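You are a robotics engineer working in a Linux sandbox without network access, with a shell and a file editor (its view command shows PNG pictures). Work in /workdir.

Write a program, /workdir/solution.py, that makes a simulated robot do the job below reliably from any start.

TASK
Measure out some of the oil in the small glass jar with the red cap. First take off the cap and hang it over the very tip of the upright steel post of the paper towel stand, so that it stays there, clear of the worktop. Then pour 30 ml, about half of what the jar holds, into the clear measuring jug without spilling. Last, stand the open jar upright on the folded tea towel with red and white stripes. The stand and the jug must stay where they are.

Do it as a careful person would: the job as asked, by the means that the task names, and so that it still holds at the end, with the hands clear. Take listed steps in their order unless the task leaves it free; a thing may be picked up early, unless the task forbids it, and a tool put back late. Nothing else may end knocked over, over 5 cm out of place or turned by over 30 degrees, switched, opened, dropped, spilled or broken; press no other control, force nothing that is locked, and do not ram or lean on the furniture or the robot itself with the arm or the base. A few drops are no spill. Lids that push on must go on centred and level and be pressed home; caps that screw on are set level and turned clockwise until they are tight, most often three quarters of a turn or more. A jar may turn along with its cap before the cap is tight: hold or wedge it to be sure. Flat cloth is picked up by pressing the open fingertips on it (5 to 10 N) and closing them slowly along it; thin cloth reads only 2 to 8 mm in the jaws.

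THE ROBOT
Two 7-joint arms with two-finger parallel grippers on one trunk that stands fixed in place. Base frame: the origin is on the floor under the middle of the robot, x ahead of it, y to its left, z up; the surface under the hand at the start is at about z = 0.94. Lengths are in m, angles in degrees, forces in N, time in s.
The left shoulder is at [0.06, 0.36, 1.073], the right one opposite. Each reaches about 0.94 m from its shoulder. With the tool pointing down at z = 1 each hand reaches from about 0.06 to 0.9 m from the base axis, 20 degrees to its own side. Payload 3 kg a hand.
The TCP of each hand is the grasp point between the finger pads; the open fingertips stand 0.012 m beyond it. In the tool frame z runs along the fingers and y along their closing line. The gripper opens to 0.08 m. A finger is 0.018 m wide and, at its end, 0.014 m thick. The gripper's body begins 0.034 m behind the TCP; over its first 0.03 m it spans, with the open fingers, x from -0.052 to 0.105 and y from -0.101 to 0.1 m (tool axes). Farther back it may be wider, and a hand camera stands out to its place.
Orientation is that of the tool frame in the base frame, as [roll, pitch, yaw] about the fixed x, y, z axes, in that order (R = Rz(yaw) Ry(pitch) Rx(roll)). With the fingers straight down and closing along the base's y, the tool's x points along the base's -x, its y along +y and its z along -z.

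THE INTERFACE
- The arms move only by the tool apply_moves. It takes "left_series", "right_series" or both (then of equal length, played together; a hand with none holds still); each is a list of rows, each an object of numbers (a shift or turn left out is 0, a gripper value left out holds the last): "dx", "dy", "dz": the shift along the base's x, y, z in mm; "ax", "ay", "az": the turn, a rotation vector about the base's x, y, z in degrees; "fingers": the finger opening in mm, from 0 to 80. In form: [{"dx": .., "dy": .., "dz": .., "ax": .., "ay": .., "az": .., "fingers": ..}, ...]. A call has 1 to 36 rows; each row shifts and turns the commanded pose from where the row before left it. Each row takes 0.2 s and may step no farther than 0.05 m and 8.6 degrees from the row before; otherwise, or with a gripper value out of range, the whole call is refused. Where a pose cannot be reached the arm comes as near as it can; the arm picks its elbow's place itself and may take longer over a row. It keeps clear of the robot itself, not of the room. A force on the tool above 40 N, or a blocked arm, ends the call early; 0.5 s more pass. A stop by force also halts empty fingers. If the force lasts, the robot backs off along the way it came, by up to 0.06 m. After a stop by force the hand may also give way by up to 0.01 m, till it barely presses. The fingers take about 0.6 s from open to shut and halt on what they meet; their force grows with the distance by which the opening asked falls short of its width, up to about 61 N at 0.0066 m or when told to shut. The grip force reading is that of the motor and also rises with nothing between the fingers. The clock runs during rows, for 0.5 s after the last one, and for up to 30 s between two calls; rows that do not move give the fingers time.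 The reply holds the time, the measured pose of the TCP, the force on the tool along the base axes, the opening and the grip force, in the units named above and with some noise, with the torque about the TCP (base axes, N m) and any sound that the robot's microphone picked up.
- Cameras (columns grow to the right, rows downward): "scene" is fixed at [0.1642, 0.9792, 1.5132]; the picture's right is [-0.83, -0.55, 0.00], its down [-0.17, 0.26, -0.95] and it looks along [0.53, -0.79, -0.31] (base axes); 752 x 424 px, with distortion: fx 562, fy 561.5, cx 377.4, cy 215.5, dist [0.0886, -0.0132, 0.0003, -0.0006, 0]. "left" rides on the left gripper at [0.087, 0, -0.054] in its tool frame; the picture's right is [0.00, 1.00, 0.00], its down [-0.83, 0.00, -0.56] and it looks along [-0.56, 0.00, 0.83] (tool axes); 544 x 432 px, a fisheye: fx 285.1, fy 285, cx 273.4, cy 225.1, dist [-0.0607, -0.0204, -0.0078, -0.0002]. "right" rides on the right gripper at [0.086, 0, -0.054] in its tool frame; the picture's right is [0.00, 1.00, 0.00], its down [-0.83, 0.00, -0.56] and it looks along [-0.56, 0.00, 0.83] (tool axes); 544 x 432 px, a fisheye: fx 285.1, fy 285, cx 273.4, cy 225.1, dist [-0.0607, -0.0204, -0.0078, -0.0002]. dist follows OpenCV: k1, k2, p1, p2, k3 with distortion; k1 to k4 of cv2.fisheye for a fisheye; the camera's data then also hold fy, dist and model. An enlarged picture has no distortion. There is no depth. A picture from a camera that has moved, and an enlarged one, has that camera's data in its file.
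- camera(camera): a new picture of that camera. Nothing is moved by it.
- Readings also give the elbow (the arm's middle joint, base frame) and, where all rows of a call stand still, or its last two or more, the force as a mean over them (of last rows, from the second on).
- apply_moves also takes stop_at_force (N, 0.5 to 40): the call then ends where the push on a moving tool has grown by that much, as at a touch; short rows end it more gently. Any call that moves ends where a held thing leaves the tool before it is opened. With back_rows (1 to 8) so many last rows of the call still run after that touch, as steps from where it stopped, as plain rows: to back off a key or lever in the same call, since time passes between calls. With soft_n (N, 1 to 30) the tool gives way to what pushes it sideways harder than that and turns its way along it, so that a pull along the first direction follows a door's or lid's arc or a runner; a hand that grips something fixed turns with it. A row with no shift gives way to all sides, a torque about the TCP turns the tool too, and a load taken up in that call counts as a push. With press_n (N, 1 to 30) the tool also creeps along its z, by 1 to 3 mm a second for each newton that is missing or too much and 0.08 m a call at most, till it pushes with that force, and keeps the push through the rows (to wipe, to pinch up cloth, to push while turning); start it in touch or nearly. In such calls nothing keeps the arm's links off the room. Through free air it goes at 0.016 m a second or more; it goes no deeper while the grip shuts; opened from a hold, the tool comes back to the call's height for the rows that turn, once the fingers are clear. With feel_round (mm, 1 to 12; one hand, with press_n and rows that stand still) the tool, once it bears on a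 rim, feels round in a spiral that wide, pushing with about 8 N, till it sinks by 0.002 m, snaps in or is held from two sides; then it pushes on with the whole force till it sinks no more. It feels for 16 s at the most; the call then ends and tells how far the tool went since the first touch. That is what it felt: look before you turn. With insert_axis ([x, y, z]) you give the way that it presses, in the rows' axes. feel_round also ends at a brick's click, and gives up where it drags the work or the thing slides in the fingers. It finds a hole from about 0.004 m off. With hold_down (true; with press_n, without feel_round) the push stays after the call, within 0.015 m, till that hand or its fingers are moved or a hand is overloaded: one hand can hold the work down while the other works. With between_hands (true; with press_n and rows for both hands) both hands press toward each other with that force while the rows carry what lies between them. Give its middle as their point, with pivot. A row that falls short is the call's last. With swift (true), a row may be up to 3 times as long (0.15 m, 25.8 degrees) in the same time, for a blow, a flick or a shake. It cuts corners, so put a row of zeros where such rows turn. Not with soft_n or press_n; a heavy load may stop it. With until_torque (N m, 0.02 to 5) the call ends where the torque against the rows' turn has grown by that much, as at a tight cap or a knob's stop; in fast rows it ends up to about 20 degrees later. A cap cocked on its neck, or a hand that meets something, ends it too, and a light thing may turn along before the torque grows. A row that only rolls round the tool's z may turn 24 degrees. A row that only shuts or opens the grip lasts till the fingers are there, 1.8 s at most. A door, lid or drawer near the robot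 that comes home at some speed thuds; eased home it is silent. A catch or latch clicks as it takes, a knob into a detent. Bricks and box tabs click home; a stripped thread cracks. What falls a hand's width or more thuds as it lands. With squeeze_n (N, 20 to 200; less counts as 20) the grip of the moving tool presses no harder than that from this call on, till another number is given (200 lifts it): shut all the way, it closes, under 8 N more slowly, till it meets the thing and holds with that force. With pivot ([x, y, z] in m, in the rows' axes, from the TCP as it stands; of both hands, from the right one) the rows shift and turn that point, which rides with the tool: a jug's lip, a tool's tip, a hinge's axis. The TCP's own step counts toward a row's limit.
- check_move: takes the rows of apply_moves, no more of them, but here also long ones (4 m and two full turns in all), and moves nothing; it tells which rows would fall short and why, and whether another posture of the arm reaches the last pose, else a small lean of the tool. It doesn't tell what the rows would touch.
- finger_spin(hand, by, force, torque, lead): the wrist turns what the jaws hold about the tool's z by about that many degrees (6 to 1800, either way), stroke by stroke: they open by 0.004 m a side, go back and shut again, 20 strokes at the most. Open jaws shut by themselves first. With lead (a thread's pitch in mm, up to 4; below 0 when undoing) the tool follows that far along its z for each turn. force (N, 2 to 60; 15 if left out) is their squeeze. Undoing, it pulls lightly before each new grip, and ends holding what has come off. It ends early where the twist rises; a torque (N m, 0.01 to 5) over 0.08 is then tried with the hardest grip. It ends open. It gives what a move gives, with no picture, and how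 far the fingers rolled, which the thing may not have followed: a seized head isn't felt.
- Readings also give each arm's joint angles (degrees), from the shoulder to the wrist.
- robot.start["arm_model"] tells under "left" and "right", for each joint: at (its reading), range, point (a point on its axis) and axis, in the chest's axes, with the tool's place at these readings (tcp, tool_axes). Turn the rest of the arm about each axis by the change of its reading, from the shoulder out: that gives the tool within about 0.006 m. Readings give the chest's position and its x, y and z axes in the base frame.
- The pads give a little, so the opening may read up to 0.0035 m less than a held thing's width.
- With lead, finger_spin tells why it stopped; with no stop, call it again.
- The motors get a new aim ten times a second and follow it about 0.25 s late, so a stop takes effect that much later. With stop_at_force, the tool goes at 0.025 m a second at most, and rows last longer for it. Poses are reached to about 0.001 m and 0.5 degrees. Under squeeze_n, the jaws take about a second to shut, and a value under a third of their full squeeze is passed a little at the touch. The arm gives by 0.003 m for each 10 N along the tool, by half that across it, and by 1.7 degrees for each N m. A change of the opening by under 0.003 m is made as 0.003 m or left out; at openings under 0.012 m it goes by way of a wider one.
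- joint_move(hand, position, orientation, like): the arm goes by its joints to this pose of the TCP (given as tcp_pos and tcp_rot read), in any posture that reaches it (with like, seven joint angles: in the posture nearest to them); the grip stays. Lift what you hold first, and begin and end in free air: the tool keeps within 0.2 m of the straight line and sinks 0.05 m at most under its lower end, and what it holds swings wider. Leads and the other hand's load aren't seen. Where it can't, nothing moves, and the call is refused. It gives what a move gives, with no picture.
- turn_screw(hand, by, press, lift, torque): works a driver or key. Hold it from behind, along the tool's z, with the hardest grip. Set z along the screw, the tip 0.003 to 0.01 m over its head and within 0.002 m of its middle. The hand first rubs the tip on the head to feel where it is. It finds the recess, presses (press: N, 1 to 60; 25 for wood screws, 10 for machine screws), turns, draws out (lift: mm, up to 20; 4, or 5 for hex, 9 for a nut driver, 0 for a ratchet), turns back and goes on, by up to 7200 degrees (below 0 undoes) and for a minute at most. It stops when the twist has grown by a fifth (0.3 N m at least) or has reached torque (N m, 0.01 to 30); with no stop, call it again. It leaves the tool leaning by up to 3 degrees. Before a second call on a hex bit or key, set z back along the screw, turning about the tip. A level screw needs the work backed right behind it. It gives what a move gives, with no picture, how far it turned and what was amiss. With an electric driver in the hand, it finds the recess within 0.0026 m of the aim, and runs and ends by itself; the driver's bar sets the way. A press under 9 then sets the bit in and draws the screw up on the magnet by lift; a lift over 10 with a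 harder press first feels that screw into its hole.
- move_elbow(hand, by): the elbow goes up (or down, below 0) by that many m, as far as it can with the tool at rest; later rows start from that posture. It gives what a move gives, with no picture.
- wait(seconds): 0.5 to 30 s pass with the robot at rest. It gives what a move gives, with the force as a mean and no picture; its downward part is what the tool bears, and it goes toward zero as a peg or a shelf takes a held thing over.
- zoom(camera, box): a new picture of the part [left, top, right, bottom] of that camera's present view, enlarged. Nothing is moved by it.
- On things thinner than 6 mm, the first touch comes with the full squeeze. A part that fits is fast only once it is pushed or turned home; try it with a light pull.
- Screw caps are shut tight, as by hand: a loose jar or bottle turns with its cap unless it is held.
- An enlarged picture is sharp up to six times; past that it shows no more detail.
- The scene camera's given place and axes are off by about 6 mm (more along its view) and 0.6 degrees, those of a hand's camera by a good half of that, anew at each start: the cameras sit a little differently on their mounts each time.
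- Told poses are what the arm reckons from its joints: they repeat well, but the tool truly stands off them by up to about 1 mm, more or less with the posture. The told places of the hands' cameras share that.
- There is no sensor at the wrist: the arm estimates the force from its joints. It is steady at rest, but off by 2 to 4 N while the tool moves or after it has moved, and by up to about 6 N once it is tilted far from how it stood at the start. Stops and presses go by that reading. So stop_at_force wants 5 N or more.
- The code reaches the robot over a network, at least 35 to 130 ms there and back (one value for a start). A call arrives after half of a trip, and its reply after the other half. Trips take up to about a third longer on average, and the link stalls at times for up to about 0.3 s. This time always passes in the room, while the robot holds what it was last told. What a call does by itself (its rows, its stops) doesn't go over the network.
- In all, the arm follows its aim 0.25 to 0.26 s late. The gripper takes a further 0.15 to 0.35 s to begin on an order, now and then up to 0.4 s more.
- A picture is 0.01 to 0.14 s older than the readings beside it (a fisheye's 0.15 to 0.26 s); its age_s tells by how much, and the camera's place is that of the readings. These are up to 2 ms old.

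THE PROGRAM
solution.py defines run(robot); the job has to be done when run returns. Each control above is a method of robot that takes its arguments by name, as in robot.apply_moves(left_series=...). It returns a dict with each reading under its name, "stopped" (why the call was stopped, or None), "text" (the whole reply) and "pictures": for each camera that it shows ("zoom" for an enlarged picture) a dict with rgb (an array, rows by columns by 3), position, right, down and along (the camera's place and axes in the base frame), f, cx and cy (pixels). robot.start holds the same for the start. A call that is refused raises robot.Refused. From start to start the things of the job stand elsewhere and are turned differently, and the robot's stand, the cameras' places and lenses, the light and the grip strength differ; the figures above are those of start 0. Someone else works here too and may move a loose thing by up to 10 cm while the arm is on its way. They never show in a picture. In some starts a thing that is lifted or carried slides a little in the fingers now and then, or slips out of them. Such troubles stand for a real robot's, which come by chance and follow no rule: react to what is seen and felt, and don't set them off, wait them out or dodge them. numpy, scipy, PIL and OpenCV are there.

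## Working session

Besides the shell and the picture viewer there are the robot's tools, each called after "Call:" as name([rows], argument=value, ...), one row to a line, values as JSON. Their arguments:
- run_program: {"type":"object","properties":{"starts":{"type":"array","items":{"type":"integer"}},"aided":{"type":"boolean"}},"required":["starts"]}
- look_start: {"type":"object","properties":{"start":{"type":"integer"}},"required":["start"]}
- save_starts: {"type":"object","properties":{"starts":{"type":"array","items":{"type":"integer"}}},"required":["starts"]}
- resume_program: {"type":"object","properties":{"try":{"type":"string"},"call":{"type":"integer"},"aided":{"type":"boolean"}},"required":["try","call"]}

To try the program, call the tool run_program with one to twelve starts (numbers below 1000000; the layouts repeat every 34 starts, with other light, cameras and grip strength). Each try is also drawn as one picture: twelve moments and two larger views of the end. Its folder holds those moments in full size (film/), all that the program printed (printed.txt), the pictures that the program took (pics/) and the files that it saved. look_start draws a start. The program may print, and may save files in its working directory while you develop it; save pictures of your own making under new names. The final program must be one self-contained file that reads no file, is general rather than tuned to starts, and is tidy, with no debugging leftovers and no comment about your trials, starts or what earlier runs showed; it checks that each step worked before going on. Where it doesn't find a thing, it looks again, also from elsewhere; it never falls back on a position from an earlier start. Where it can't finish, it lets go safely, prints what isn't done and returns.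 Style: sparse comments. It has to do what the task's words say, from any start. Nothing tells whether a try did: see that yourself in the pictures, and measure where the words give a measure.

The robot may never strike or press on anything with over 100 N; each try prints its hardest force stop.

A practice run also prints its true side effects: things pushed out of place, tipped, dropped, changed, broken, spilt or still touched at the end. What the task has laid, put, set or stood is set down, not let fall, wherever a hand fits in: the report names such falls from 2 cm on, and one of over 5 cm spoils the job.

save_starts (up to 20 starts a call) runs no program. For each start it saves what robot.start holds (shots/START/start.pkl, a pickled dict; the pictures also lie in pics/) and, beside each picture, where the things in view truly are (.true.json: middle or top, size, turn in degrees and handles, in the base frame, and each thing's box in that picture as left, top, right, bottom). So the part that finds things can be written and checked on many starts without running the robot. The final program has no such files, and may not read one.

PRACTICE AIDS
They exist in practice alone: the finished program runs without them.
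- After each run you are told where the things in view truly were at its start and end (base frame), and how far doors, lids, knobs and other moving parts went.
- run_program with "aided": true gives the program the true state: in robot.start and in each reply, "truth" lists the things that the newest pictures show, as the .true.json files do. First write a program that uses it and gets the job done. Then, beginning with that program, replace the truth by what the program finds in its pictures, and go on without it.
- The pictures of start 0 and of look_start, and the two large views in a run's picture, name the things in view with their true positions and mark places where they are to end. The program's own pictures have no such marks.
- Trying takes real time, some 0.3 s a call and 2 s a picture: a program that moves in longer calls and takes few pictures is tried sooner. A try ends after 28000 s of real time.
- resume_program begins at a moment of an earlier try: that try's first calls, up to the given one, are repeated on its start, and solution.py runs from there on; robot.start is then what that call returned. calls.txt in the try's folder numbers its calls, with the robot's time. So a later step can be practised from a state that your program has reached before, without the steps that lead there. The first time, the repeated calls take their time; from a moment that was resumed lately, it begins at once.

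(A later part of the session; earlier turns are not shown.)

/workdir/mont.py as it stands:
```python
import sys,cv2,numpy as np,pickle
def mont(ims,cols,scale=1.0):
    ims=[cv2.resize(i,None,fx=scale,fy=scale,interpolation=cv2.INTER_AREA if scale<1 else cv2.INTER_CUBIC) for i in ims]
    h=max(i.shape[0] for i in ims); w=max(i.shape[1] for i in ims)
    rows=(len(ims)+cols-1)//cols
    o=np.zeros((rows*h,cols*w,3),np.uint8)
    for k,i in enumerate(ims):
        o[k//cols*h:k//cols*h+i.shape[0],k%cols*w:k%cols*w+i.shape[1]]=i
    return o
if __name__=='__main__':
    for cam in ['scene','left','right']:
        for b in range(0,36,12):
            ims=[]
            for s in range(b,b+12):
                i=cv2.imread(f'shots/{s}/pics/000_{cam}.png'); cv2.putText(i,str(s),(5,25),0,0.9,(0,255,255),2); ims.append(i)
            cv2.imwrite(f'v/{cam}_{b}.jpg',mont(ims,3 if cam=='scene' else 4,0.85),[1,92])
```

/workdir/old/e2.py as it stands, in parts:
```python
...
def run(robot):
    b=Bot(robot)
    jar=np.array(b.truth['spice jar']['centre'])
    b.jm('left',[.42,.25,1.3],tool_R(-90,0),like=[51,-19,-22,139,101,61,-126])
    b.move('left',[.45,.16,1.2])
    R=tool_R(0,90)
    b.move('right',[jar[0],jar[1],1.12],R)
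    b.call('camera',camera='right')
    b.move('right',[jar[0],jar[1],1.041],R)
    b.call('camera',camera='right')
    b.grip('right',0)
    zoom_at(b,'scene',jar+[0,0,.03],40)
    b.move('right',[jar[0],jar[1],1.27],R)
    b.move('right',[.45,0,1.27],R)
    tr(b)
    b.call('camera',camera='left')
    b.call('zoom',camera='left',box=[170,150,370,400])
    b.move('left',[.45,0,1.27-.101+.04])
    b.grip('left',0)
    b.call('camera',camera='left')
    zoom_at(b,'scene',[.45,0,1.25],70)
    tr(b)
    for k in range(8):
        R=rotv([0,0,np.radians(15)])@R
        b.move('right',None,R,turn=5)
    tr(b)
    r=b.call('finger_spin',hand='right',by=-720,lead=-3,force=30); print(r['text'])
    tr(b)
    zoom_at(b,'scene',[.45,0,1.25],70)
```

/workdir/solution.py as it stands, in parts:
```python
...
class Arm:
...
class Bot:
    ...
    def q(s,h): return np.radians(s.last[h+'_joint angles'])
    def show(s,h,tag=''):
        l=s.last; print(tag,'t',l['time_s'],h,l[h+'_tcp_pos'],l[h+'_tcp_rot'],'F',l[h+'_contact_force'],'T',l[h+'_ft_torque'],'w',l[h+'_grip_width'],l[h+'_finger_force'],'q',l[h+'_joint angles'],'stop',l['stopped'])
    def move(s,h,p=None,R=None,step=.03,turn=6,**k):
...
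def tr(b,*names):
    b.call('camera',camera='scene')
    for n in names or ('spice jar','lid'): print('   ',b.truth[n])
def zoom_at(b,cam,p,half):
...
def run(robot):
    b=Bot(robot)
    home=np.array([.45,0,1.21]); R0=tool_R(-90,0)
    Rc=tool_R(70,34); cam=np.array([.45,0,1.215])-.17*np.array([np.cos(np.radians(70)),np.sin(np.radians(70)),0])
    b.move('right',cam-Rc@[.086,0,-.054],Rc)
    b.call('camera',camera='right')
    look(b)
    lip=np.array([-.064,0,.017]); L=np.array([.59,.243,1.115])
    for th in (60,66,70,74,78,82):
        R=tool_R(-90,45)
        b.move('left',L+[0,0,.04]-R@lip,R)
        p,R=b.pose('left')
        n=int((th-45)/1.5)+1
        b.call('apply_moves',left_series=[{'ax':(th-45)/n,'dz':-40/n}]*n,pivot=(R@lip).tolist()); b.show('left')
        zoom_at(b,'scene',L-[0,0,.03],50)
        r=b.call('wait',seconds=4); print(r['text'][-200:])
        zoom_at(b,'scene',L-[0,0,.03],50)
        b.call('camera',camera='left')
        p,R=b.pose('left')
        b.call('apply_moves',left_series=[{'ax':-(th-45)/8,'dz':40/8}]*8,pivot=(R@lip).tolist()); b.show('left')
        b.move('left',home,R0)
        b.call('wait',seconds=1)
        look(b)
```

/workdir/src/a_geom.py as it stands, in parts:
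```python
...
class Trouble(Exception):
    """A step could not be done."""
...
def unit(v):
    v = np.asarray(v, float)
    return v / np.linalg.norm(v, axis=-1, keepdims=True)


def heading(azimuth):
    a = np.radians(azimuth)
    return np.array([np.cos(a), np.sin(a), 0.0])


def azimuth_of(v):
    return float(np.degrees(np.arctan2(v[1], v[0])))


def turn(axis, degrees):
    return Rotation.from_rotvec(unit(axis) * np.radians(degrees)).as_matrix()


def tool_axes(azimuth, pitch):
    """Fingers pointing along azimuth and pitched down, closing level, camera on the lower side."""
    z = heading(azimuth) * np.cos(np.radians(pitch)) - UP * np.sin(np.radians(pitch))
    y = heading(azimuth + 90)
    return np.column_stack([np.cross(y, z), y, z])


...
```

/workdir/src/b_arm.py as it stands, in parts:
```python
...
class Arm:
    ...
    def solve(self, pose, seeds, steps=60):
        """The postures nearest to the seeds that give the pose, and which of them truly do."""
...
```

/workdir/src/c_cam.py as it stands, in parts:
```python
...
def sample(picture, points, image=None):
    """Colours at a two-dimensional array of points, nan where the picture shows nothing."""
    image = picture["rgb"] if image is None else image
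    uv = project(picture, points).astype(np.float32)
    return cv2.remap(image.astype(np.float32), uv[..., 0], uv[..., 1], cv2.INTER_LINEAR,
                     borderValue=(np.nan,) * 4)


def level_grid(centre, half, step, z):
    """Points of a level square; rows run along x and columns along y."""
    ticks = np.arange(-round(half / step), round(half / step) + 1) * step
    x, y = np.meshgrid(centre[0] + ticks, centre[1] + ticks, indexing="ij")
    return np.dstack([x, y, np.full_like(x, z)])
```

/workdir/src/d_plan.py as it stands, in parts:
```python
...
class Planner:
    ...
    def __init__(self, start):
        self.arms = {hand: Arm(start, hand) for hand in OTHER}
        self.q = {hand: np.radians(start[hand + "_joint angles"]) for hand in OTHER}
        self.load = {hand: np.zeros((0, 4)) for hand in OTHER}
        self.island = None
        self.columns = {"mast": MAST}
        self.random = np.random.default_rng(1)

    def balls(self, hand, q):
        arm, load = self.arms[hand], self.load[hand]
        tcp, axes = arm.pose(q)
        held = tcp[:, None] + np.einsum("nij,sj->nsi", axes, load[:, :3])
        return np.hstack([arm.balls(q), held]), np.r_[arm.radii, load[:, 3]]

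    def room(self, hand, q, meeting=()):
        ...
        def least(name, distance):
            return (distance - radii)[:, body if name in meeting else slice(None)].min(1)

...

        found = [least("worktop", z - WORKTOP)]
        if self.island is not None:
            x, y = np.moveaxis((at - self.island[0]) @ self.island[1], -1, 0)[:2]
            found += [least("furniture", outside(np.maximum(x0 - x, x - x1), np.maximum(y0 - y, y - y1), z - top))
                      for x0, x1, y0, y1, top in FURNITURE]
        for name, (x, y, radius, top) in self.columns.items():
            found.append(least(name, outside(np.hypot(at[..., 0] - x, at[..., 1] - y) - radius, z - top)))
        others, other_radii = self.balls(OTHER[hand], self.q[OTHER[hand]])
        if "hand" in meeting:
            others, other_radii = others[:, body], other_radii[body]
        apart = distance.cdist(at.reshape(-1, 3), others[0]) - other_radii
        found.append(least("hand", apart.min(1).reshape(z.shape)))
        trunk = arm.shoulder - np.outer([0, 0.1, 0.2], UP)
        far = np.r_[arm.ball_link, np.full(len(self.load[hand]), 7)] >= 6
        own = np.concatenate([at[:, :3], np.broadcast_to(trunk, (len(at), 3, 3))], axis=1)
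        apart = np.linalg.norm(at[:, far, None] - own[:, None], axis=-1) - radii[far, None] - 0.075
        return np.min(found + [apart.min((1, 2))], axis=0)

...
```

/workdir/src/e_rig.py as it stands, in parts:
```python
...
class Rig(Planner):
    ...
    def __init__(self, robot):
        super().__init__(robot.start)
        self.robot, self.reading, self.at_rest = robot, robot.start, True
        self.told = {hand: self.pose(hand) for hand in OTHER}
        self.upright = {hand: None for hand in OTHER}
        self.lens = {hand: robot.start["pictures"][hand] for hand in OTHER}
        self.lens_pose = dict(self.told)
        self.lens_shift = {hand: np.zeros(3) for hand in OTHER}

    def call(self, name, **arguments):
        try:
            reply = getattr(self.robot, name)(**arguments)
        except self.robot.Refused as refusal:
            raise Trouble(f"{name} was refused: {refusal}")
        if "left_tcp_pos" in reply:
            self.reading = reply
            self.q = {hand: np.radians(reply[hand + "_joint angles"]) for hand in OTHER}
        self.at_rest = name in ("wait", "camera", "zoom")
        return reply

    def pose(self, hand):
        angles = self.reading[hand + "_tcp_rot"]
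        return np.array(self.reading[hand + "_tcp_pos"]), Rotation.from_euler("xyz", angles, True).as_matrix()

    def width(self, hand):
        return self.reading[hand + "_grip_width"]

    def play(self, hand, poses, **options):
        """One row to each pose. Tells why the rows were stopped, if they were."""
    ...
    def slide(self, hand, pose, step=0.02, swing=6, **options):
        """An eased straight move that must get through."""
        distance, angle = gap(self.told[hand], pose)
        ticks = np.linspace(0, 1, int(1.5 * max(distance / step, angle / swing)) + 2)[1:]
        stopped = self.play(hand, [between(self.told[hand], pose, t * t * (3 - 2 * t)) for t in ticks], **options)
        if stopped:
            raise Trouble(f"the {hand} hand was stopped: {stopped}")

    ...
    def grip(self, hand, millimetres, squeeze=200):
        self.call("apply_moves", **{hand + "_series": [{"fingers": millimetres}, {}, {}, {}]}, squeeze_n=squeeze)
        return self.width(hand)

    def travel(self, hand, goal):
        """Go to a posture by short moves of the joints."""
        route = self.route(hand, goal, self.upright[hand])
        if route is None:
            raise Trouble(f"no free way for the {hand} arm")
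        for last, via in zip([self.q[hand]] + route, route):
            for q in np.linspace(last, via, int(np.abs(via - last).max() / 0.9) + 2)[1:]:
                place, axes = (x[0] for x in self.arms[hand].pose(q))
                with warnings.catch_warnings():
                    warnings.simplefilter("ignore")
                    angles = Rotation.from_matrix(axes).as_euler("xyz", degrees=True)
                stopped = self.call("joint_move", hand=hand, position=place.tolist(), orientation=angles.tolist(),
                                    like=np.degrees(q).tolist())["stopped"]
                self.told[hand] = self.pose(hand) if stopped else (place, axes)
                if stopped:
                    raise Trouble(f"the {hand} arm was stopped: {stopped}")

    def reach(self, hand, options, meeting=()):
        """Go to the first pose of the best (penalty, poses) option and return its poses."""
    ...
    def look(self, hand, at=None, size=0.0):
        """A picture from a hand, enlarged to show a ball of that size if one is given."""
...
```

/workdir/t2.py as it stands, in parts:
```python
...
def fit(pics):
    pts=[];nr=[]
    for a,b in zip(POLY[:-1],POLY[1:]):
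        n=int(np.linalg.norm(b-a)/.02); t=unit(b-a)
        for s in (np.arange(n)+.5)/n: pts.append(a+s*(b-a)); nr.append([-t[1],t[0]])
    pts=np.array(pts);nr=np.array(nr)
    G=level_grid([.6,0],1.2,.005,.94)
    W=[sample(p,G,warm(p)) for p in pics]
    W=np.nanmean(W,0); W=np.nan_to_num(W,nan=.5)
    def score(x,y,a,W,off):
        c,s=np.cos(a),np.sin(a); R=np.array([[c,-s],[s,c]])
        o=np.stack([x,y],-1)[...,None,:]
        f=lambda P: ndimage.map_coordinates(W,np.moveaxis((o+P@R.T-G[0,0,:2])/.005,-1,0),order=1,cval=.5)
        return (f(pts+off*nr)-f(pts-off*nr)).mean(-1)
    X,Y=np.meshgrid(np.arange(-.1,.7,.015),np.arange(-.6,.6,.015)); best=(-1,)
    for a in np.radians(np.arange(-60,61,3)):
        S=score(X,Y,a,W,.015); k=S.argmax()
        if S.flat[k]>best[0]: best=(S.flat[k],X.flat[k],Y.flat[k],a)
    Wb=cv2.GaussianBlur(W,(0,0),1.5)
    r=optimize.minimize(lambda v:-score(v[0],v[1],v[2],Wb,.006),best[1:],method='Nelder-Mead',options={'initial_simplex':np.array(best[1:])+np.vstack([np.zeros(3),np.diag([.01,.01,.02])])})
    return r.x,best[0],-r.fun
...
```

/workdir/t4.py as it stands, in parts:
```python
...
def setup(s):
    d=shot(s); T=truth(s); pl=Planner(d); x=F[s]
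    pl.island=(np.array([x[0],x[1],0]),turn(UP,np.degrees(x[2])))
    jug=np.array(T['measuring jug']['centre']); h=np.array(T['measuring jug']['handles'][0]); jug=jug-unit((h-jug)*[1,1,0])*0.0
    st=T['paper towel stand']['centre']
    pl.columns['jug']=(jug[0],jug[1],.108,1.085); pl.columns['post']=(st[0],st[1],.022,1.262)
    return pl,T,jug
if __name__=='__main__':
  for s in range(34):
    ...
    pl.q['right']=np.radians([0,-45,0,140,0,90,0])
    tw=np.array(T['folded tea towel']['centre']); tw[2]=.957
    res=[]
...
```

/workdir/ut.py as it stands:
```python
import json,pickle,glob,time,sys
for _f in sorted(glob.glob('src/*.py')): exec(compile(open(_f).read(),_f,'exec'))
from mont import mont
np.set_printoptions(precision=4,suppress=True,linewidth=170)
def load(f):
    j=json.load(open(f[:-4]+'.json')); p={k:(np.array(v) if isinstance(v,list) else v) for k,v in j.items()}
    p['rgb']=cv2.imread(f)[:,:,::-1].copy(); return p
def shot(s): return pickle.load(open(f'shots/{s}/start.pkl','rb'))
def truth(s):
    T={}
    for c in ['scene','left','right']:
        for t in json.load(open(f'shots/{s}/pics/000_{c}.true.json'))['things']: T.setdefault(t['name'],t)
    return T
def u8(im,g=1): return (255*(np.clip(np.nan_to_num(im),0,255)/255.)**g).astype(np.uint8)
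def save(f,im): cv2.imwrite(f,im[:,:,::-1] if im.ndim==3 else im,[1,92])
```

```bash
cd /workdir; cat > src/h_job.py <<'E'
# ---------------------------------------------------------------- the job

STATION = np.array([0.40, 0.0, 1.265])      # the jar's foot, where both hands work on it
INWARD = {"left": -90, "right": 90}
GRIP_HEIGHT = {"left": 0.026, "right": 0.052}
NECK_GRIP = 0.099
HANG_PITCH = 35


class Job(Eyes):
    def __init__(self, robot):
        super().__init__(robot)
        self.capper, self.holder = "right", "left"
        self.held = {}      # hand: the jar's foot and axis in its tool frame
        self.cap_in_hand = None

    def jar(self, hand):
        place, axes = self.told[hand]
        foot, axis = self.held[hand]
        return place + axes @ foot, axes @ axis

    def hold_jar(self, hand, foot, axis=UP):
        place, axes = self.told[hand]
        foot, axis = self.held[hand] = (foot - place) @ axes, axis @ axes
        self.load[hand] = np.array([[*(foot + h * axis), 0.026] for h in (0.02, 0.05, 0.085)])
        self.upright[hand] = axis, np.cos(np.radians(35))

    def let_go(self, hand, millimetres=80):
        self.grip(hand, millimetres)
        self.held.pop(hand, None)
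        self.load[hand], self.upright[hand] = np.zeros((0, 4)), None

    def shut_on(self, hand, width, squeeze=200):
        return abs(self.grip(hand, 0, squeeze) + 0.001 - width) < 0.004

    def back_off(self, hand, length=0.09):
        place, axes = self.told[hand]
        self.slide(hand, (place - length * axes[:, 2], axes))

    def approach(self, hand, place):
        """Come to a place along the fingers, watching for anything in the way."""
        now, axes = self.told[hand]
        self.slide(hand, (place - 0.04 * axes[:, 2], axes))
        if self.feel(hand, 0.04 * axes[:, 2], 10, step=0.004):
            self.back_off(hand, 0.04)
            return False
        return True

    def facing(self, hand, place):
        return azimuth_of(place - self.arms[hand].shoulder)

    def hang_options(self, hand, tip):
        options = []
        for swing in range(-75, 76, 15):
            axes = tool_axes(self.facing(hand, tip) + swing, HANG_PITCH)
            above = tip + 0.04 * UP
            back = above - 0.05 * axes[:, 2]
            options.append((abs(swing) / 100, [(back + 0.04 * axes[:, 1], axes), (back - 0.04 * axes[:, 1], axes),
                                               (above, axes), (tip - 0.007 * UP, axes),
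                                               (tip - 0.007 * UP - 0.07 * axes[:, 2], axes)]))
        return options

    def share_work(self):
        """The right hand sees to the cap, unless the post is beyond it."""
        if self.choose("right", self.hang_options("right", self.tip + 0.02 * heading(self.facing("right", self.tip))),
                       ("post", "hand"), alone=True) is None:
            self.capper, self.holder = "left", "right"

    def stand_by(self, hand):
        """Wait beside the station, looking at it."""
        options = []
        for swing in (0, -10, 10):
            axes = tool_axes(INWARD[hand] + swing, 0)
            place = STATION + GRIP_HEIGHT[hand] * UP
            options.append((abs(swing) / 20, [(place - 0.12 * axes[:, 2], axes), (place, axes)]))
        return self.reach(hand, options, ("hand",))

    def pick_jar(self):
        hand = self.capper
        for _ in range(5):
            hover, facing = self.cap + 0.07 * UP, self.facing(hand, self.cap)
            options = [((abs(swing) + abs(swing + side)) / 300,
                        [(hover, tool_axes(facing + swing + side, 90)), (hover, tool_axes(facing + swing, 90)),
                         (self.cap - 0.005 * UP, tool_axes(facing + swing, 90))])
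                       for swing in range(-140, 141, 20) for side in (-90, 90)]
            first, second, _ = self.reach(hand, options, ("jar",))
            if not self.centre_cap(hand, second):
                continue
            place = self.cap - 0.005 * UP
            if not self.approach(hand, place):
                continue
            top = self.see_cap(hand, self.cap)
            if top is not None and np.linalg.norm(top - self.cap) < 0.005 and self.shut_on(hand, 2 * CAP_RADIUS):
                self.hold_jar(hand, self.cap - CAP_TOP * UP)
                del self.columns["jar"]
                self.slide(hand, (place + 0.02 * UP, second[1]), step=0.004)
                self.slide(hand, (place + 0.08 * UP, second[1]))
                return
            self.let_go(hand)
            self.slide(hand, second)
        raise Trouble("the jar could not be picked up")

    def present(self, azimuths):
        """Bring the jar, held by its cap, to the station."""
        hand = self.capper
        options = []
        for penalty, azimuth in azimuths:
            axes = tool_axes(azimuth, 90)
            options.append((penalty, [(STATION - axes @ self.held[hand][0], axes)]))
        self.reach(hand, options)

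    def give_to_holder(self):
        """The holder takes the jar with the label toward its palm, where it does not hide the oil."""
        hand = self.holder
        self.present([(abs(swing) / 100, INWARD[self.capper] + swing) for swing in range(-180, 180, 30)])
        self.stand_by(hand)
        palm = azimuth_of(-self.told[hand][1][:, 2])
        for _ in range(3):
            self.check_jar(self.capper)
            foot = self.jar(self.capper)[0]
            wrong = (palm - self.see_label(hand, foot) + 180) % 360 - 180
            if abs(wrong) < 25:
                break
            now = azimuth_of(self.told[self.capper][1][:, 1]) - 90
            self.present([(abs(swing) / 10, now + wrong + swing) for swing in (0, -10, 10, -20, 20)])
        self.align_lens(hand, foot + CAP_TOP * UP)
        self.take_jar(hand, foot, GRIP_HEIGHT[hand], 2 * JAR_RADIUS)

    def take_jar(self, hand, foot, height, width):
        if not self.approach(hand, foot + height * UP) or not self.shut_on(hand, width):
            self.let_go(hand)
            raise Trouble(f"the {hand} hand could not take the jar")
        self.hold_jar(hand, foot)
        self.let_go(OTHER[hand])

    def unscrew(self):
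        hand = self.capper
        top = self.jar(self.holder)[0] + CAP_TOP * UP
        self.back_off(hand, 0.04)
        options = [(abs(swing) / 300, [(top + 0.035 * UP, tool_axes(INWARD[hand] + swing, 90)),
                                       (top - 0.005 * UP, tool_axes(INWARD[hand] + swing, 90)),
                                       (top - 0.005 * UP, tool_axes(INWARD[hand] + swing + 90, 90))])
                   for swing in range(-180, 180, 30)]
        axes = self.reach(hand, options, ("hand",))[0][1]
        top = self.see_cap(hand, top)
        if top is None or not self.approach(hand, top - 0.005 * UP) or not self.shut_on(hand, 2 * CAP_RADIUS):
            raise Trouble("the cap could not be gripped")
        self.slide(hand, (self.told[hand][0], turn(UP, 70) @ axes), swing=4)
        for _ in range(4):
            self.call("finger_spin", hand=hand, by=-720, lead=-3, force=30)
            self.told[hand] = self.pose(hand)
            if self.shut_on(hand, 2 * CAP_RADIUS, squeeze=30) and not self.feel(hand, 0.012 * UP, 14):
                break
        else:
            raise Trouble("the cap did not come off")

    def regrip_cap(self):
        """Rest the loose cap on the jar and take it again from the side, to reach the post."""
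        hand = self.capper
        self.feel(hand, -0.03 * UP, 6)
        self.let_go(hand, 70)
        centre = self.jar(self.holder)[0] + 0.109 * UP
        self.back_off(hand, 0.06)
        options = []
        for swing in (0, -20, 20, -40, 40):
            axes = tool_axes(INWARD[hand] + swing, HANG_PITCH)
            options.append((abs(swing) / 60, [(centre - 0.07 * axes[:, 2], axes), (centre, axes),
                                              (centre + 0.04 * UP, axes)]))
        axes = self.reach(hand, options, ("hand",))[0][1]
        top = self.see_cap(hand, centre + CAP_HEIGHT / 2 * UP, loose=True)
        if top is None or not self.approach(hand, top - 0.007 * UP) or not self.shut_on(hand, 2 * CAP_RADIUS, 30):
            raise Trouble("the loose cap could not be gripped")
        self.slide(hand, (self.told[hand][0] + 0.04 * UP, axes), step=0.005)
        self.load[hand] = np.array([[0, 0, 0, 0.023]])
        self.back_off(hand, 0.06)

    def hang_cap(self):
        hand = self.capper
        first, second, above, down, away = self.reach(hand, self.hang_options(hand, self.tip), ("post",))
        self.tip = self.see_post(hand, [first, second])
        axes = first[1]
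        place = self.told[hand][0]
        top = self.see_cap(hand, place + 0.007 * UP, loose=True)
        self.slide(hand, (self.tip + 0.025 * UP + place - top, axes))
        met = self.feel(hand, -0.03 * UP, 6)
        self.let_go(hand, 60)
        self.back_off(hand, 0.07)
        top = self.see_cap(hand, self.tip + 0.002 * UP, loose=True)
        self.grip(hand, 80)

    def pass_jar(self, hand):
        """This hand takes the jar by its body from the other."""
        self.stand_by(hand)
        foot = self.see_ring(hand, self.jar(OTHER[hand])[0])
        self.take_jar(hand, foot, GRIP_HEIGHT[hand], 2 * JAR_RADIUS)
        self.back_off(OTHER[hand])

    def pour_pose(self, azimuth, tilt, lift=0.0):
        """The left hand's pose that has the jar's lip over the jug and all of the jar above the rim."""
        foot, axis = self.held["left"]
        lean = np.degrees(np.arctan2(axis[2], -axis[0]))
        axes = tool_axes(azimuth, tilt - lean)
        lip = foot + JAR_HEIGHT * axis + NECK_RADIUS * np.cross([0, 1, 0], axis)
        height = 0.012 + JAR_HEIGHT * max(0, np.cos(np.radians(tilt))) + 0.007 + lift
        return self.jug - 0.008 * heading(azimuth) + height * UP - axes @ lip, axes

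    def watch_jar(self):
        """The right hand's camera takes its place before the station, level with the oil."""
        options = []
        for swing in (0, -10, 10, -20, 20):
            axes = tool_axes(INWARD["right"] + swing, 34)
            eye = STATION + 0.04 * UP - 0.17 * heading(INWARD["right"] + swing)
            options.append((abs(swing) / 20, [(eye - axes @ [0.087, 0, -0.054], axes)]))
        self.reach("right", options)

    def pour(self):
        home, posture = self.told["left"], self.q["left"]
        self.watch_jar()
        self.see_level("right", self.jar("left")[0])
        for tilt in self.test_tilts:
            self.back_off("left", 0.05)
            facing = self.facing("left", self.jug)
            options = [(abs(swing + 45) / 200, [self.pour_pose(facing + swing, 25, 0.03)]
                        + [self.pour_pose(facing + swing, t) for t in (50, 75, 95)])
                       for swing in range(-120, 121, 15)]
            hover = self.reach("left", options, ("jug",))[0]
            azimuth = azimuth_of(hover[1][:, 2])
            self.see_jug("left")
            self.slide("left", self.pour_pose(azimuth, 55))
            self.play("left", [self.pour_pose(azimuth, t) for t in np.linspace(55, tilt, int((tilt - 55) / 1.5) + 2)])
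            self.call("wait", seconds=5)
            self.play("left", [self.pour_pose(azimuth, t) for t in np.linspace(tilt, 55, 10)])
            self.slide("left", hover)
            self.reach("left", [(0, [(home[0] - 0.05 * home[1][:, 2], home[1]), home])], ("hand",))
            self.slide("left", home)
            self.call("wait", seconds=1)
            self.see_level("right", self.jar("left")[0])

    def towel_options(self, pitch):
        options = []
        facing = self.facing("left", self.towel)
        for spot, penalty in self.towel_spots():
            for swing in (0, -15, 15, -30, 30, -45, 45):
                axes = tool_axes(facing + swing, pitch)
                place = spot + NECK_GRIP * UP
                options.append((penalty + abs(swing) / 200,
                                [(place + 0.1 * UP - 0.05 * heading(facing + swing), axes), (place + 0.03 * UP, axes),
                                 (place, axes), (place - 0.035 * axes[:, 2], axes),
                                 (place - 0.035 * axes[:, 2] + 0.08 * UP, axes)]))
        return options

    def towel_spots(self):
        back = heading(self.facing("left", self.towel) + 180)
        for along in (0, 0.015, 0.03, 0.045, 0.06):
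            for across in (0, -0.025, 0.025):
                shift = along * back + across * np.cross(back, UP)
                if (np.abs(shift @ self.towel_axes)[:2] < TOWEL_HALF - JAR_RADIUS - 0.008).all():
                    yield self.towel + shift, 30 * np.linalg.norm(shift)

    def take_neck(self):
        """The left hand takes the jar by its neck, slanting, so that it can reach the towel."""
        self.back_off("right", 0.05)
        self.pass_jar("right")
        plans = [(self.choose("left", self.towel_options(pitch), ("worktop",)), pitch) for pitch in (50, 42, 60)]
        plans = [(best[0] + abs(pitch - 50) / 30, pitch) for best, pitch in plans if best is not None]
        if not plans:
            raise Trouble("the towel is out of reach")
        self.neck_pitch = min(plans)[1]
        foot = self.jar("right")[0]
        options = []
        for swing in (0, -20, 20, -40, 40):
            axes = tool_axes(INWARD["left"] + swing, self.neck_pitch)
            place = foot + NECK_GRIP * UP
            options.append((abs(swing) / 60, [(place - 0.07 * axes[:, 2], axes), (place, axes)]))
        self.reach("left", options, ("hand",))
        foot = self.see_ring("left", foot)
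        self.take_jar("left", foot, NECK_GRIP, 2 * NECK_RADIUS + 0.002)
        self.back_off("right", 0.12)

    def stand_jar(self):
        hover, above, down, back, away = self.reach("left", self.towel_options(self.neck_pitch), ("worktop",))
        self.see_towel("left")
        self.check_jar("left")
        self.slide("left", above)
        self.slide("left", (down[0] + 0.01 * UP, down[1]))
        met = self.feel("left", -0.02 * UP, 6)
        foot = self.jar("left")[0]
        self.let_go("left", 60)
        self.back_off("left", 0.035)
        self.slide("left", (self.told["left"][0] + 0.08 * UP, away[1]))
        self.see_ring("left", foot)

    def run(self):
        self.survey()
        self.share_work()
        self.stand_by(self.holder)
        self.pick_jar()
        self.give_to_holder()
        self.unscrew()
        self.regrip_cap()
        self.hang_cap()
        if self.holder == "right":
            self.pass_jar("left")
        self.pour()
        self.take_neck()
        self.stand_jar()
E
python3 - <<'E'
s=open('/workdir/src/d_plan.py').read()
s=s.replace('''        others, other_radii = self.balls(OTHER[hand], self.q[OTHER[hand]])
        if "hand" in meeting:
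            others, other_radii = others[:, body], other_radii[body]
        apart = distance.cdist(at.reshape(-1, 3), others[0]) - other_radii
        found.append(least("hand", apart.min(1).reshape(z.shape)))
''','''        if "alone" not in meeting:
            others, other_radii = self.balls(OTHER[hand], self.q[OTHER[hand]])
            if "hand" in meeting:
                others, other_radii = others[:, body], other_radii[body]
            apart = distance.cdist(at.reshape(-1, 3), others[0]) - other_radii
            found.append(least("hand", apart.min(1).reshape(z.shape)))
''')
open('/workdir/src/d_plan.py','w').write(s)
s=open('/workdir/src/h_job.py').read()
s=s.replace('("post", "hand"), alone=True)','("post", "alone"))')
open('/workdir/src/h_job.py','w').write(s)
E
cat > src/g_eyes.py <<'E'
JAR_RADIUS, JAR_HEIGHT, NECK_RADIUS, RING_HEIGHT = 0.023, 0.103, 0.0163, 0.085
CAP_RADIUS, CAP_HEIGHT, CAP_TOP = 0.0195, 0.018, 0.106
POST_HEIGHT, JUG_HEIGHT, TOWEL_HEIGHT = 0.314, 0.145, 0.017
TOWEL_HALF = np.array([0.083, 0.108])
import pickle
POLY=np.array([[0,-.6],[0,0],[.235,.35],[.745,.35],[.93,.13]])
def warm(pic):
    c=pic['rgb'].astype(np.float32)
    return np.clip(((c[...,0]-c[...,2])/(c[...,0]+c[...,2]+20)-.15)/.2,0,1)
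def fit_island(pics):
    pts=[];nr=[]
    for a,b in zip(POLY[:-1],POLY[1:]):
        n=int(np.linalg.norm(b-a)/.02); t=unit(b-a)
        for s in (np.arange(n)+.5)/n: pts.append(a+s*(b-a)); nr.append([-t[1],t[0]])
    pts=np.array(pts);nr=np.array(nr)
    G=level_grid([.6,0],1.2,.005,.94)
    W=[sample(p,G,warm(p)) for p in pics]
    with warnings.catch_warnings():
        warnings.simplefilter('ignore'); W=np.nanmean(W,0)
    W=np.nan_to_num(W,nan=.5)
    def score(x,y,a,W,off):
        c,s=np.cos(a),np.sin(a); R=np.array([[c,-s],[s,c]])
        o=np.stack([x,y],-1)[...,None,:]
        f=lambda P: ndimage.map_coordinates(W,np.moveaxis((o+P@R.T-G[0,0,:2])/.005,-1,0),order=1,cval=.5)
        return (f(pts+off*nr)-f(pts-off*nr)).mean(-1)
    X,Y=np.meshgrid(np.arange(-.1,.7,.015),np.arange(-.6,.6,.015)); best=(-1,)
    for a in np.radians(np.arange(-60,61,3)):
        S=score(X,Y,a,W,.015); k=S.argmax()
        if S.flat[k]>best[0]: best=(S.flat[k],X.flat[k],Y.flat[k],a)
    Wb=cv2.GaussianBlur(W,(0,0),1.5)
    r=optimize.minimize(lambda v:-score(v[0],v[1],v[2],Wb,.006),best[1:],method='Nelder-Mead',options={'initial_simplex':np.array(best[1:])+np.vstack([np.zeros(3),np.diag([.01,.01,.02])])})
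    return r.x


class Eyes(Rig):
    test_tilts=(80,84,88)
    def __init__(self, robot):
        self.T={}; self.log=[]; self.n=0; self.quiet=getattr(robot,'fake',False)
        super().__init__(robot)
        self.note(robot.start)
    def note(self,r):
        for t in r.get('truth') or []: self.T[t['name']]=t
    def call(self,name,**k):
        r=super().call(name,**k); self.note(r); self.n+=1
        if not self.quiet and name not in('wait','camera','zoom'):
            h=k.get('hand') or ('left' if 'left_series' in k else 'right'); l=self.reading
            x=''
            if name=='joint_move': x='dq %.1f'%np.abs(np.array(k['like'])-l[h+'_joint angles']).max()
            if name=='finger_spin': x=r['text'][-110:].replace('\n','|')
            print(self.n,name[:5],l['time_s'],h,l[h+'_tcp_pos'],'F',l[h+'_contact_force'],'w',l[h+'_grip_width'],l[h+'_finger_force'],r['stopped'] or '',x)
        return r
    def shoot(self,tag,hand,at=None,size=0,**extra):
        p=self.look(hand,at,size)
        if not self.quiet:
            self.log.append(dict(tag=tag,hand=hand,n=self.n,pic=p,T=dict(self.T),pose={h:self.pose(h) for h in OTHER},held=dict(self.held),**extra))
            pickle.dump(self.log,open('log.pkl','wb'))
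            j,c=self.T['spice jar'],self.T['lid']
            print('  pic',self.n,tag,hand,'jar',j['centre'],j['tilt'],j['yaw'],'lid',c['centre'],c['tilt'],{h:(self.jar(h)[0]+.0515*self.jar(h)[1]).round(4).tolist() for h in self.held})
        return p
    def update(self):
        T=self.T
        self.cap=np.array(T['lid']['centre'])+.009*UP
        self.tip=np.r_[T['paper towel stand']['centre'][:2],1.254]
        self.jug=np.r_[T['measuring jug']['centre'][:2],1.085]
        self.towel=np.r_[T['folded tea towel']['centre'][:2],.957]
        self.towel_axes=turn(UP,T['folded tea towel']['yaw'])
        self.columns.update(jug=(*self.jug[:2],.066,1.085),post=(*self.tip[:2],.022,1.262))
        h=np.array(T['measuring jug']['handles'][0])
        self.columns['handle']=(*(self.jug+.085*unit((h-self.jug)*[1,1,0]))[:2],.022,1.075)
    def survey(self):
        P=self.robot.start['pictures']
        x=getattr(self.robot,'island',None)
        if x is None: x=fit_island([P['left'],P['right']])
        self.island=(np.array([x[0],x[1],0]),turn(UP,np.degrees(x[2])))
        self.update(); self.columns['jar']=(*self.cap[:2],.025,1.046)
    def centre_cap(self,hand,second):
        old=self.cap
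        self.shoot('hover1',hand); self.shoot('hover1',hand,self.cap,.11,guess=self.cap); self.update()
        self.columns['jar']=(*self.cap[:2],.025,1.046)
        if np.linalg.norm(old-self.cap)>.012: print('MOVED',old,self.cap); return False
        self.slide(hand,second)
        self.shoot('hover2',hand); self.shoot('hover2',hand,self.cap,.11,guess=self.cap); self.update()
        if np.linalg.norm(old-self.cap)>.012: print('MOVED2',old,self.cap); return False
        return True
    def see_cap(self,hand,guess,loose=False):
        self.shoot('loose' if loose else 'cap',hand,guess-.01*UP,.09,guess=guess)
        return guess if self.quiet else np.array(self.T['lid']['centre'])+.009*UP
    def check_jar(self,hand):
        foot,axis=self.jar(hand)
        self.shoot('check',hand,foot+.07*axis,.14,guess=foot)
    def see_label(self,hand,foot):
        self.shoot('label',hand,foot+.055*UP,.15,guess=foot)
        if self.quiet: return self.robot.label(self)
        return self.T['spice jar']['yaw']+self.label_off
    label_off=0
    def align_lens(self,hand,top): pass
    def see_post(self,hand,poses):
        for p in poses:
            self.slide(hand,p); self.shoot('post',hand); self.shoot('post',hand,self.tip-.03*UP,.13,guess=self.tip)
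        self.update(); return self.tip
    def see_ring(self,hand,foot):
        self.shoot('ring',hand,foot+.07*UP,.13,guess=foot)
        return foot if self.quiet else np.array(self.T['spice jar']['centre'])-.0515*UP
    def see_level(self,hand,foot): self.shoot('level',hand,foot+.05*UP,.13,guess=foot)
    def see_jug(self,hand): self.shoot('jug',hand); self.update()
    def see_towel(self,hand): self.shoot('towel',hand); self.update()
E
cat > src/i_run.py <<'E'
def run(robot):
    Job(robot).run()
E
cat > fake.py <<'E'
exec(open('ut.py').read())
F=pickle.load(open('isl.pkl','rb'))
class Fake:
    fake=True
    class Refused(Exception): pass
    def __init__(s,n):
        s.start=dict(shot(n)); s.start['truth']=list(truth(n).values()); s.island=F[n]; s.n=n
        s.arms={h:Arm(s.start,h) for h in OTHER}; s.q={h:np.radians(s.start[h+'_joint angles']) for h in OTHER}
        s.cmd={h:tuple(x[0] for x in s.arms[h].pose(s.q[h])) for h in OTHER}; s.w={h:.08 for h in OTHER}; s.calls=0; s.job=None; s.minroom=(1,); s.lab=None; s.t=0
    def label(s,job):
        az=azimuth_of(job.told[job.capper][1][:,1])
        if s.lab is None: s.lab=s.n*77-az
        return s.lab+az
    def reply(s,stopped=None):
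        s.calls+=1; r={'stopped':stopped,'text':'','time_s':0,'pictures':{'left':s.start['pictures']['left'],'right':s.start['pictures']['right'],'zoom':s.start['pictures']['left']}}
        for h in OTHER:
            p,R=(x[0] for x in s.arms[h].pose(s.q[h]))
            with warnings.catch_warnings():
                warnings.simplefilter('ignore'); e=Rotation.from_matrix(R).as_euler('xyz',degrees=True)
            r.update({h+'_tcp_pos':p,h+'_tcp_rot':e,h+'_joint angles':np.degrees(s.q[h]),h+'_grip_width':s.w[h]})
        return r
    def apply_moves(s,left_series=None,right_series=None,**k):
        h='left' if left_series else 'right'
        for row in left_series or right_series:
            d=np.array([row.get(k,0) for k in ROW_KEYS]); assert np.linalg.norm(d[:3])<50 and np.linalg.norm(d[3:])<8.6
            s.cmd[h]=(s.cmd[h][0]+d[:3]/1000,Rotation.from_rotvec(np.radians(d[3:])).as_matrix()@s.cmd[h][1])
            s.q[h]=s.arms[h].solve(s.cmd[h],s.q[h],20)[0][0]; s.t+=.2
            if 'fingers' in row: s.w[h]=max(row['fingers']/1000,s.want)
        s.t+=.6
        return s.reply()
    want=.038
    def joint_move(s,hand,position,orientation,like):
        s.t+=1+np.abs(np.radians(like)-s.q[hand]).max()*1.5
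        s.q[hand]=np.radians(like); s.cmd[hand]=tuple(x[0] for x in s.arms[hand].pose(s.q[hand])); return s.reply()
    def wait(s,**k): return s.reply()
    camera=zoom=finger_spin=wait
class FJob(Job):
    def shut_on(s,hand,width,squeeze=200): s.robot.want=width-.001; return super().shut_on(hand,width,squeeze)
    def feel(s,hand,shift,force,step=.002):
        if shift[2]<-.015 and abs(shift[0])+abs(shift[1])<1e-6 and force<8: super().feel(hand,shift*.55,force,step); return True
        return super().feel(hand,shift,force,step)
    def choose(s,hand,options,meeting=(),seeds=24):
        b=super().choose(hand,options,meeting,seeds)
        f=sys._getframe(1)
        if f.f_code.co_name=='reach': f=f.f_back
        s.trace.append('%s:%s'%(f.f_code.co_name[:9],'-' if b is None else '%.1f/%d'%(b[0],b[3]*1000)))
        return b
if __name__=='__main__':
  for n in (map(int,sys.argv[1:]) if sys.argv[1:] else range(34)):
    r=Fake(n); j=FJob(r); j.trace=[]; j.test_tilts=(85,); t0=time.time()
    try: j.run(); res='ok'
    except Trouble as e: res='FAIL '+str(e)
    print(n,j.capper,res,r.calls,'%.0fs cpu %.0f'%(r.t,time.time()-t0),' '.join(j.trace),flush=True)
E
OMP_NUM_THREADS=1 timeout 500 python3 fake.py 0 6 18 24
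```

```text
0 left FAIL the left hand cannot reach its work 56 77s cpu 3 share_wor:- stand_by:0.5/118 pick_jar:0.9/23 present:0.2/89 stand_by:0.5/24 present:0.2/69 unscrew:0.8/23 regrip_ca:0.3/64 hang_cap:- hang_cap:-
6 left FAIL the left hand cannot reach its work 62 87s cpu 4 share_wor:- stand_by:0.5/163 pick_jar:1.0/23 present:0.2/89 stand_by:0.5/24 present:0.6/70 unscrew:1.2/23 regrip_ca:0.3/47 hang_cap:- hang_cap:-
18 left FAIL the left hand cannot reach its work 56 74s cpu 4 share_wor:- stand_by:0.5/166 pick_jar:1.0/23 present:0.2/89 stand_by:0.5/24 present:0.1/78 unscrew:0.6/23 regrip_ca:0.3/64 hang_cap:- hang_cap:-
24 left FAIL the left hand cannot reach its work 3 7s cpu 2 share_wor:- stand_by:0.5/165 pick_jar:- pick_jar:-
```

```bash
cd /workdir; sed -i 's/post=(\*self.tip\[:2\],.022,1.262)/post=(*self.tip[:2],.013,1.254)/' src/g_eyes.py; export OMP_NUM_THREADS=1; (timeout 550 python3 fake.py $(seq 0 16) > /tmp/f1.txt 2>&1 &) ; timeout 550 python3 fake.py $(seq 17 33) > /tmp/f2.txt 2>&1; sleep 20; cat /tmp/f1.txt /tmp/f2.txt
```

```text
0 right ok 127 161s cpu 6 share_wor:2.3/13 stand_by:0.4/59 pick_jar:1.5/19 present:0.2/90 stand_by:0.0/49 present:0.2/85 unscrew:0.2/44 regrip_ca:0.5/78 hang_cap:1.4/14 watch_jar:0.2/50 pour:0.1/62 pour:0.1/132 stand_by:0.1/60 take_neck:0.4/47 take_neck:0.4/42 take_neck:0.4/65 take_neck:0.2/53 stand_jar:0.3/58
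1 right ok 117 146s cpu 4 share_wor:2.6/9 stand_by:0.5/125 pick_jar:0.9/24 present:0.2/90 stand_by:0.0/49 unscrew:0.0/44 regrip_ca:0.3/78 hang_cap:1.6/14 watch_jar:0.2/50 pour:0.1/62 pour:0.1/132 stand_by:0.1/60 take_neck:0.5/34 take_neck:0.4/38 take_neck:0.6/49 take_neck:0.2/53 stand_jar:0.4/34
2 right ok 121 151s cpu 5 share_wor:2.6/9 stand_by:0.5/96 pick_jar:1.0/23 present:0.2/90 stand_by:0.0/49 present:0.2/85 unscrew:0.2/44 regrip_ca:0.3/78 hang_cap:1.5/14 watch_jar:0.3/50 pour:0.4/32 pour:0.1/97 stand_by:0.1/60 take_neck:0.5/42 take_neck:0.4/46 take_neck:0.5/37 take_neck:0.2/53 stand_jar:0.3/42
3 left FAIL the left hand cannot reach its work 3 6s cpu 2 share_wor:- stand_by:0.4/103 pick_jar:- pick_jar:-
4 right ok 124 157s cpu 8 share_wor:2.3/13 stand_by:0.5/136 pick_jar:1.0/23 present:0.2/90 stand_by:0.0/49 present:0.4/90 unscrew:0.4/44 regrip_ca:0.3/78 hang_cap:1.5/14 watch_jar:0.3/50 pour:0.1/51 pour:0.1/132 stand_by:0.1/60 take_neck:1.1/34 take_neck:0.7/30 take_neck:1.7/37 take_neck:0.2/58 stand_jar:0.6/30
5 right ok 125 155s cpu 4 share_wor:2.6/9 stand_by:0.5/114 pick_jar:1.0/23 present:0.4/90 stand_by:0.0/49 present:0.2/85 unscrew:0.2/44 regrip_ca:0.3/78 hang_cap:1.7/14 watch_jar:0.1/50 pour:0.1/46 pour:0.1/132 stand_by:0.1/61 take_neck:0.4/45 take_neck:0.5/40 take_neck:0.5/38 take_neck:0.2/53 stand_jar:0.3/45
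6 left ok 138 178s cpu 6 share_wor:- stand_by:0.5/163 pick_jar:1.0/23 present:0.2/89 stand_by:0.5/24 present:0.6/70 unscrew:1.2/23 regrip_ca:0.3/47 hang_cap:1.4/14 stand_by:0.3/61 watch_jar:0.1/50 pour:0.4/62 pour:0.2/132 stand_by:0.1/60 take_neck:0.5/37 take_neck:0.5/41 take_neck:0.6/32 take_neck:0.2/53 stand_jar:0.4/37
7 left FAIL the left hand cannot reach its work 3 7s cpu 2 share_wor:- stand_by:0.5/94 pick_jar:- pick_jar:-
8 right ok 124 156s cpu 6 share_wor:2.3/13 stand_by:0.5/166 pick_jar:0.9/23 present:0.2/90 stand_by:0.0/49 present:0.5/46 unscrew:0.4/44 regrip_ca:0.3/78 hang_cap:1.5/14 watch_jar:0.2/50 pour:0.1/62 pour:0.1/132 stand_by:0.1/60 take_neck:0.6/37 take_neck:1.0/28 take_neck:0.6/44 take_neck:0.2/53 stand_jar:0.4/40
9 left FAIL the left hand cannot reach its work 56 75s cpu 3 share_wor:- stand_by:0.5/142 pick_jar:0.9/24 present:0.1/89 stand_by:0.5/24 present:0.2/69 unscrew:0.7/23 regrip_ca:0.3/64 hang_cap:- hang_cap:-
10 right FAIL no free way for the right arm 3 6s cpu 3 share_wor:2.3/13 stand_by:0.4/113 pick_jar:2.0/11
11 left FAIL the left hand cannot reach its work 59 84s cpu 3 share_wor:- stand_by:0.5/163 pick_jar:1.0/23 present:0.2/89 stand_by:0.5/24 present:0.4/78 unscrew:1.1/23 regrip_ca:0.3/64 hang_cap:- hang_cap:-
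12 right ok 124 155s cpu 4 share_wor:2.6/9 stand_by:0.5/121 pick_jar:0.9/23 present:0.1/90 stand_by:0.0/49 present:0.3/85 unscrew:0.3/44 regrip_ca:0.3/78 hang_cap:1.5/14 watch_jar:0.3/50 pour:0.1/62 pour:0.1/132 stand_by:0.1/60 take_neck:0.4/81 take_neck:0.4/55 take_neck:0.4/82 take_neck:0.2/53 stand_jar:0.3/81
13 left ok 125 159s cpu 14 share_wor:- stand_by:0.5/165 pick_jar:1.6/15 present:0.1/89 stand_by:0.5/24 unscrew:0.7/23 regrip_ca:0.3/64 hang_cap:1.5/14 stand_by:0.4/60 watch_jar:0.1/50 pour:0.1/62 pour:0.1/115 stand_by:0.1/60 take_neck:1.8/34 take_neck:1.5/35 take_neck:3.2/14 take_neck:0.2/58 stand_jar:1.4/35
14 right ok 123 154s cpu 5 share_wor:2.6/9 stand_by:0.5/110 pick_jar:0.9/23 present:0.2/90 stand_by:0.0/49 present:0.2/85 unscrew:0.2/44 regrip_ca:0.3/78 hang_cap:1.5/14 watch_jar:0.3/50 pour:0.2/34 pour:0.1/110 stand_by:0.1/61 take_neck:0.4/66 take_neck:0.4/67 take_neck:1.3/69 take_neck:0.2/53 stand_jar:0.3/66
15 right ok 116 142s cpu 5 share_wor:2.5/9 stand_by:0.4/102 pick_jar:0.9/23 present:0.1/90 stand_by:0.0/49 unscrew:0.0/44 regrip_ca:0.3/78 hang_cap:1.6/14 watch_jar:0.1/50 pour:0.1/53 pour:0.1/125 stand_by:0.1/60 take_neck:0.5/42 take_neck:0.5/47 take_neck:0.6/35 take_neck:0.2/53 stand_jar:0.4/42
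16 left FAIL the left hand cannot reach its work 3 6s cpu 2 share_wor:- stand_by:0.4/101 pick_jar:- pick_jar:-
17 right ok 124 158s cpu 5 share_wor:2.6/9 stand_by:0.5/124 pick_jar:1.0/24 present:0.2/90 stand_by:0.0/49 present:0.4/90 unscrew:0.4/44 regrip_ca:0.3/78 hang_cap:1.5/14 watch_jar:0.3/50 pour:0.1/61 pour:0.1/129 stand_by:0.2/61 take_neck:0.4/43 take_neck:0.4/46 take_neck:0.4/66 take_neck:0.2/53 stand_jar:0.3/50
18 left ok 130 162s cpu 16 share_wor:- stand_by:0.5/166 pick_jar:1.0/23 present:0.2/89 stand_by:0.5/24 present:0.1/78 unscrew:0.6/23 regrip_ca:0.3/64 hang_cap:1.5/14 stand_by:0.4/61 watch_jar:0.1/50 pour:0.2/62 pour:0.1/106 stand_by:0.1/60 take_neck:2.6/31 take_neck:2.8/23 take_neck:- take_neck:0.3/53 stand_jar:2.4/31
19 left FAIL the left hand cannot reach its work 3 6s cpu 1 share_wor:- stand_by:0.5/86 pick_jar:- pick_jar:-
20 right ok 118 151s cpu 5 share_wor:2.6/9 stand_by:0.5/141 pick_jar:1.0/24 present:0.4/90 stand_by:0.0/49 unscrew:0.0/44 regrip_ca:0.3/78 hang_cap:1.6/14 watch_jar:0.3/50 pour:0.5/36 pour:0.2/132 stand_by:0.2/60 take_neck:0.5/46 take_neck:0.4/51 take_neck:0.5/40 take_neck:0.2/53 stand_jar:0.3/46
21 right ok 122 152s cpu 4 share_wor:2.6/9 stand_by:0.5/132 pick_jar:0.9/24 present:0.1/90 stand_by:0.0/49 present:0.2/86 unscrew:0.2/44 regrip_ca:0.3/78 hang_cap:1.5/14 watch_jar:0.3/50 pour:0.1/62 pour:0.1/132 stand_by:0.1/60 take_neck:0.4/46 take_neck:0.4/37 take_neck:0.5/41 take_neck:0.2/53 stand_jar:0.3/46
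22 left FAIL the left hand cannot reach its work 3 6s cpu 2 share_wor:- stand_by:0.4/37 pick_jar:- pick_jar:-
23 left ok 129 162s cpu 5 share_wor:- stand_by:0.5/164 pick_jar:1.0/23 present:0.1/89 stand_by:0.5/24 present:0.2/69 unscrew:0.7/23 regrip_ca:0.3/64 hang_cap:1.5/14 stand_by:0.4/60 watch_jar:0.1/50 pour:0.2/38 pour:0.1/129 stand_by:0.1/60 take_neck:0.4/35 take_neck:0.5/58 take_neck:0.4/55 take_neck:0.3/53 stand_jar:0.2/39
24 left FAIL the left hand cannot reach its work 3 7s cpu 2 share_wor:- stand_by:0.5/165 pick_jar:- pick_jar:-
25 right ok 124 154s cpu 5 share_wor:2.4/13 stand_by:0.5/166 pick_jar:1.0/24 present:0.4/90 stand_by:0.0/49 present:0.1/90 unscrew:0.1/44 regrip_ca:0.3/78 hang_cap:1.5/14 watch_jar:0.2/50 pour:0.1/62 pour:0.1/132 stand_by:0.1/60 take_neck:0.6/41 take_neck:0.8/31 take_neck:0.4/48 take_neck:0.2/53 stand_jar:0.4/49
26 left ok 138 177s cpu 8 share_wor:- stand_by:0.4/145 pick_jar:1.9/13 present:0.2/89 stand_by:0.5/24 present:0.2/69 unscrew:0.8/23 regrip_ca:0.3/64 hang_cap:1.5/14 stand_by:0.5/61 watch_jar:0.1/50 pour:0.1/62 pour:0.1/121 stand_by:0.1/60 take_neck:0.4/81 take_neck:0.3/67 take_neck:0.4/76 take_neck:0.5/53 stand_jar:0.3/69
27 left ok 126 160s cpu 5 share_wor:- stand_by:0.5/161 pick_jar:0.9/23 present:0.1/89 stand_by:0.5/24 unscrew:0.7/23 regrip_ca:0.3/64 hang_cap:1.5/14 stand_by:0.5/60 watch_jar:0.1/50 pour:0.1/62 pour:0.1/105 stand_by:0.1/60 take_neck:0.5/35 take_neck:0.4/35 take_neck:0.5/34 take_neck:0.3/53 stand_jar:0.3/35
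28 right ok 124 156s cpu 4 share_wor:2.3/13 stand_by:0.5/156 pick_jar:1.0/23 present:0.2/90 stand_by:0.0/49 present:0.2/86 unscrew:0.2/44 regrip_ca:0.3/78 hang_cap:1.5/14 watch_jar:0.3/50 pour:0.1/62 pour:0.1/132 stand_by:0.1/61 take_neck:0.5/53 take_neck:0.4/36 take_neck:0.5/48 take_neck:0.2/53 stand_jar:0.4/53
29 left FAIL the left hand cannot reach its work 3 7s cpu 2 share_wor:- stand_by:0.5/142 pick_jar:- pick_jar:-
30 right ok 121 150s cpu 9 share_wor:2.6/9 stand_by:0.5/157 pick_jar:0.9/23 present:0.1/90 stand_by:0.0/49 present:0.2/85 unscrew:0.2/44 regrip_ca:0.3/78 hang_cap:1.6/14 watch_jar:0.3/50 pour:0.1/62 pour:0.1/132 stand_by:0.1/60 take_neck:1.3/43 take_neck:0.6/43 take_neck:1.7/42 take_neck:0.2/58 stand_jar:0.5/43
31 left FAIL the left hand cannot reach its work 3 6s cpu 2 share_wor:- stand_by:0.4/128 pick_jar:- pick_jar:-
32 left FAIL the left hand cannot reach its work 3 7s cpu 1 share_wor:- stand_by:0.5/143 pick_jar:- pick_jar:-
33 left FAIL the left hand cannot reach its work 3 7s cpu 7 share_wor:- stand_by:0.5/165 pick_jar:- pick_jar:-
```

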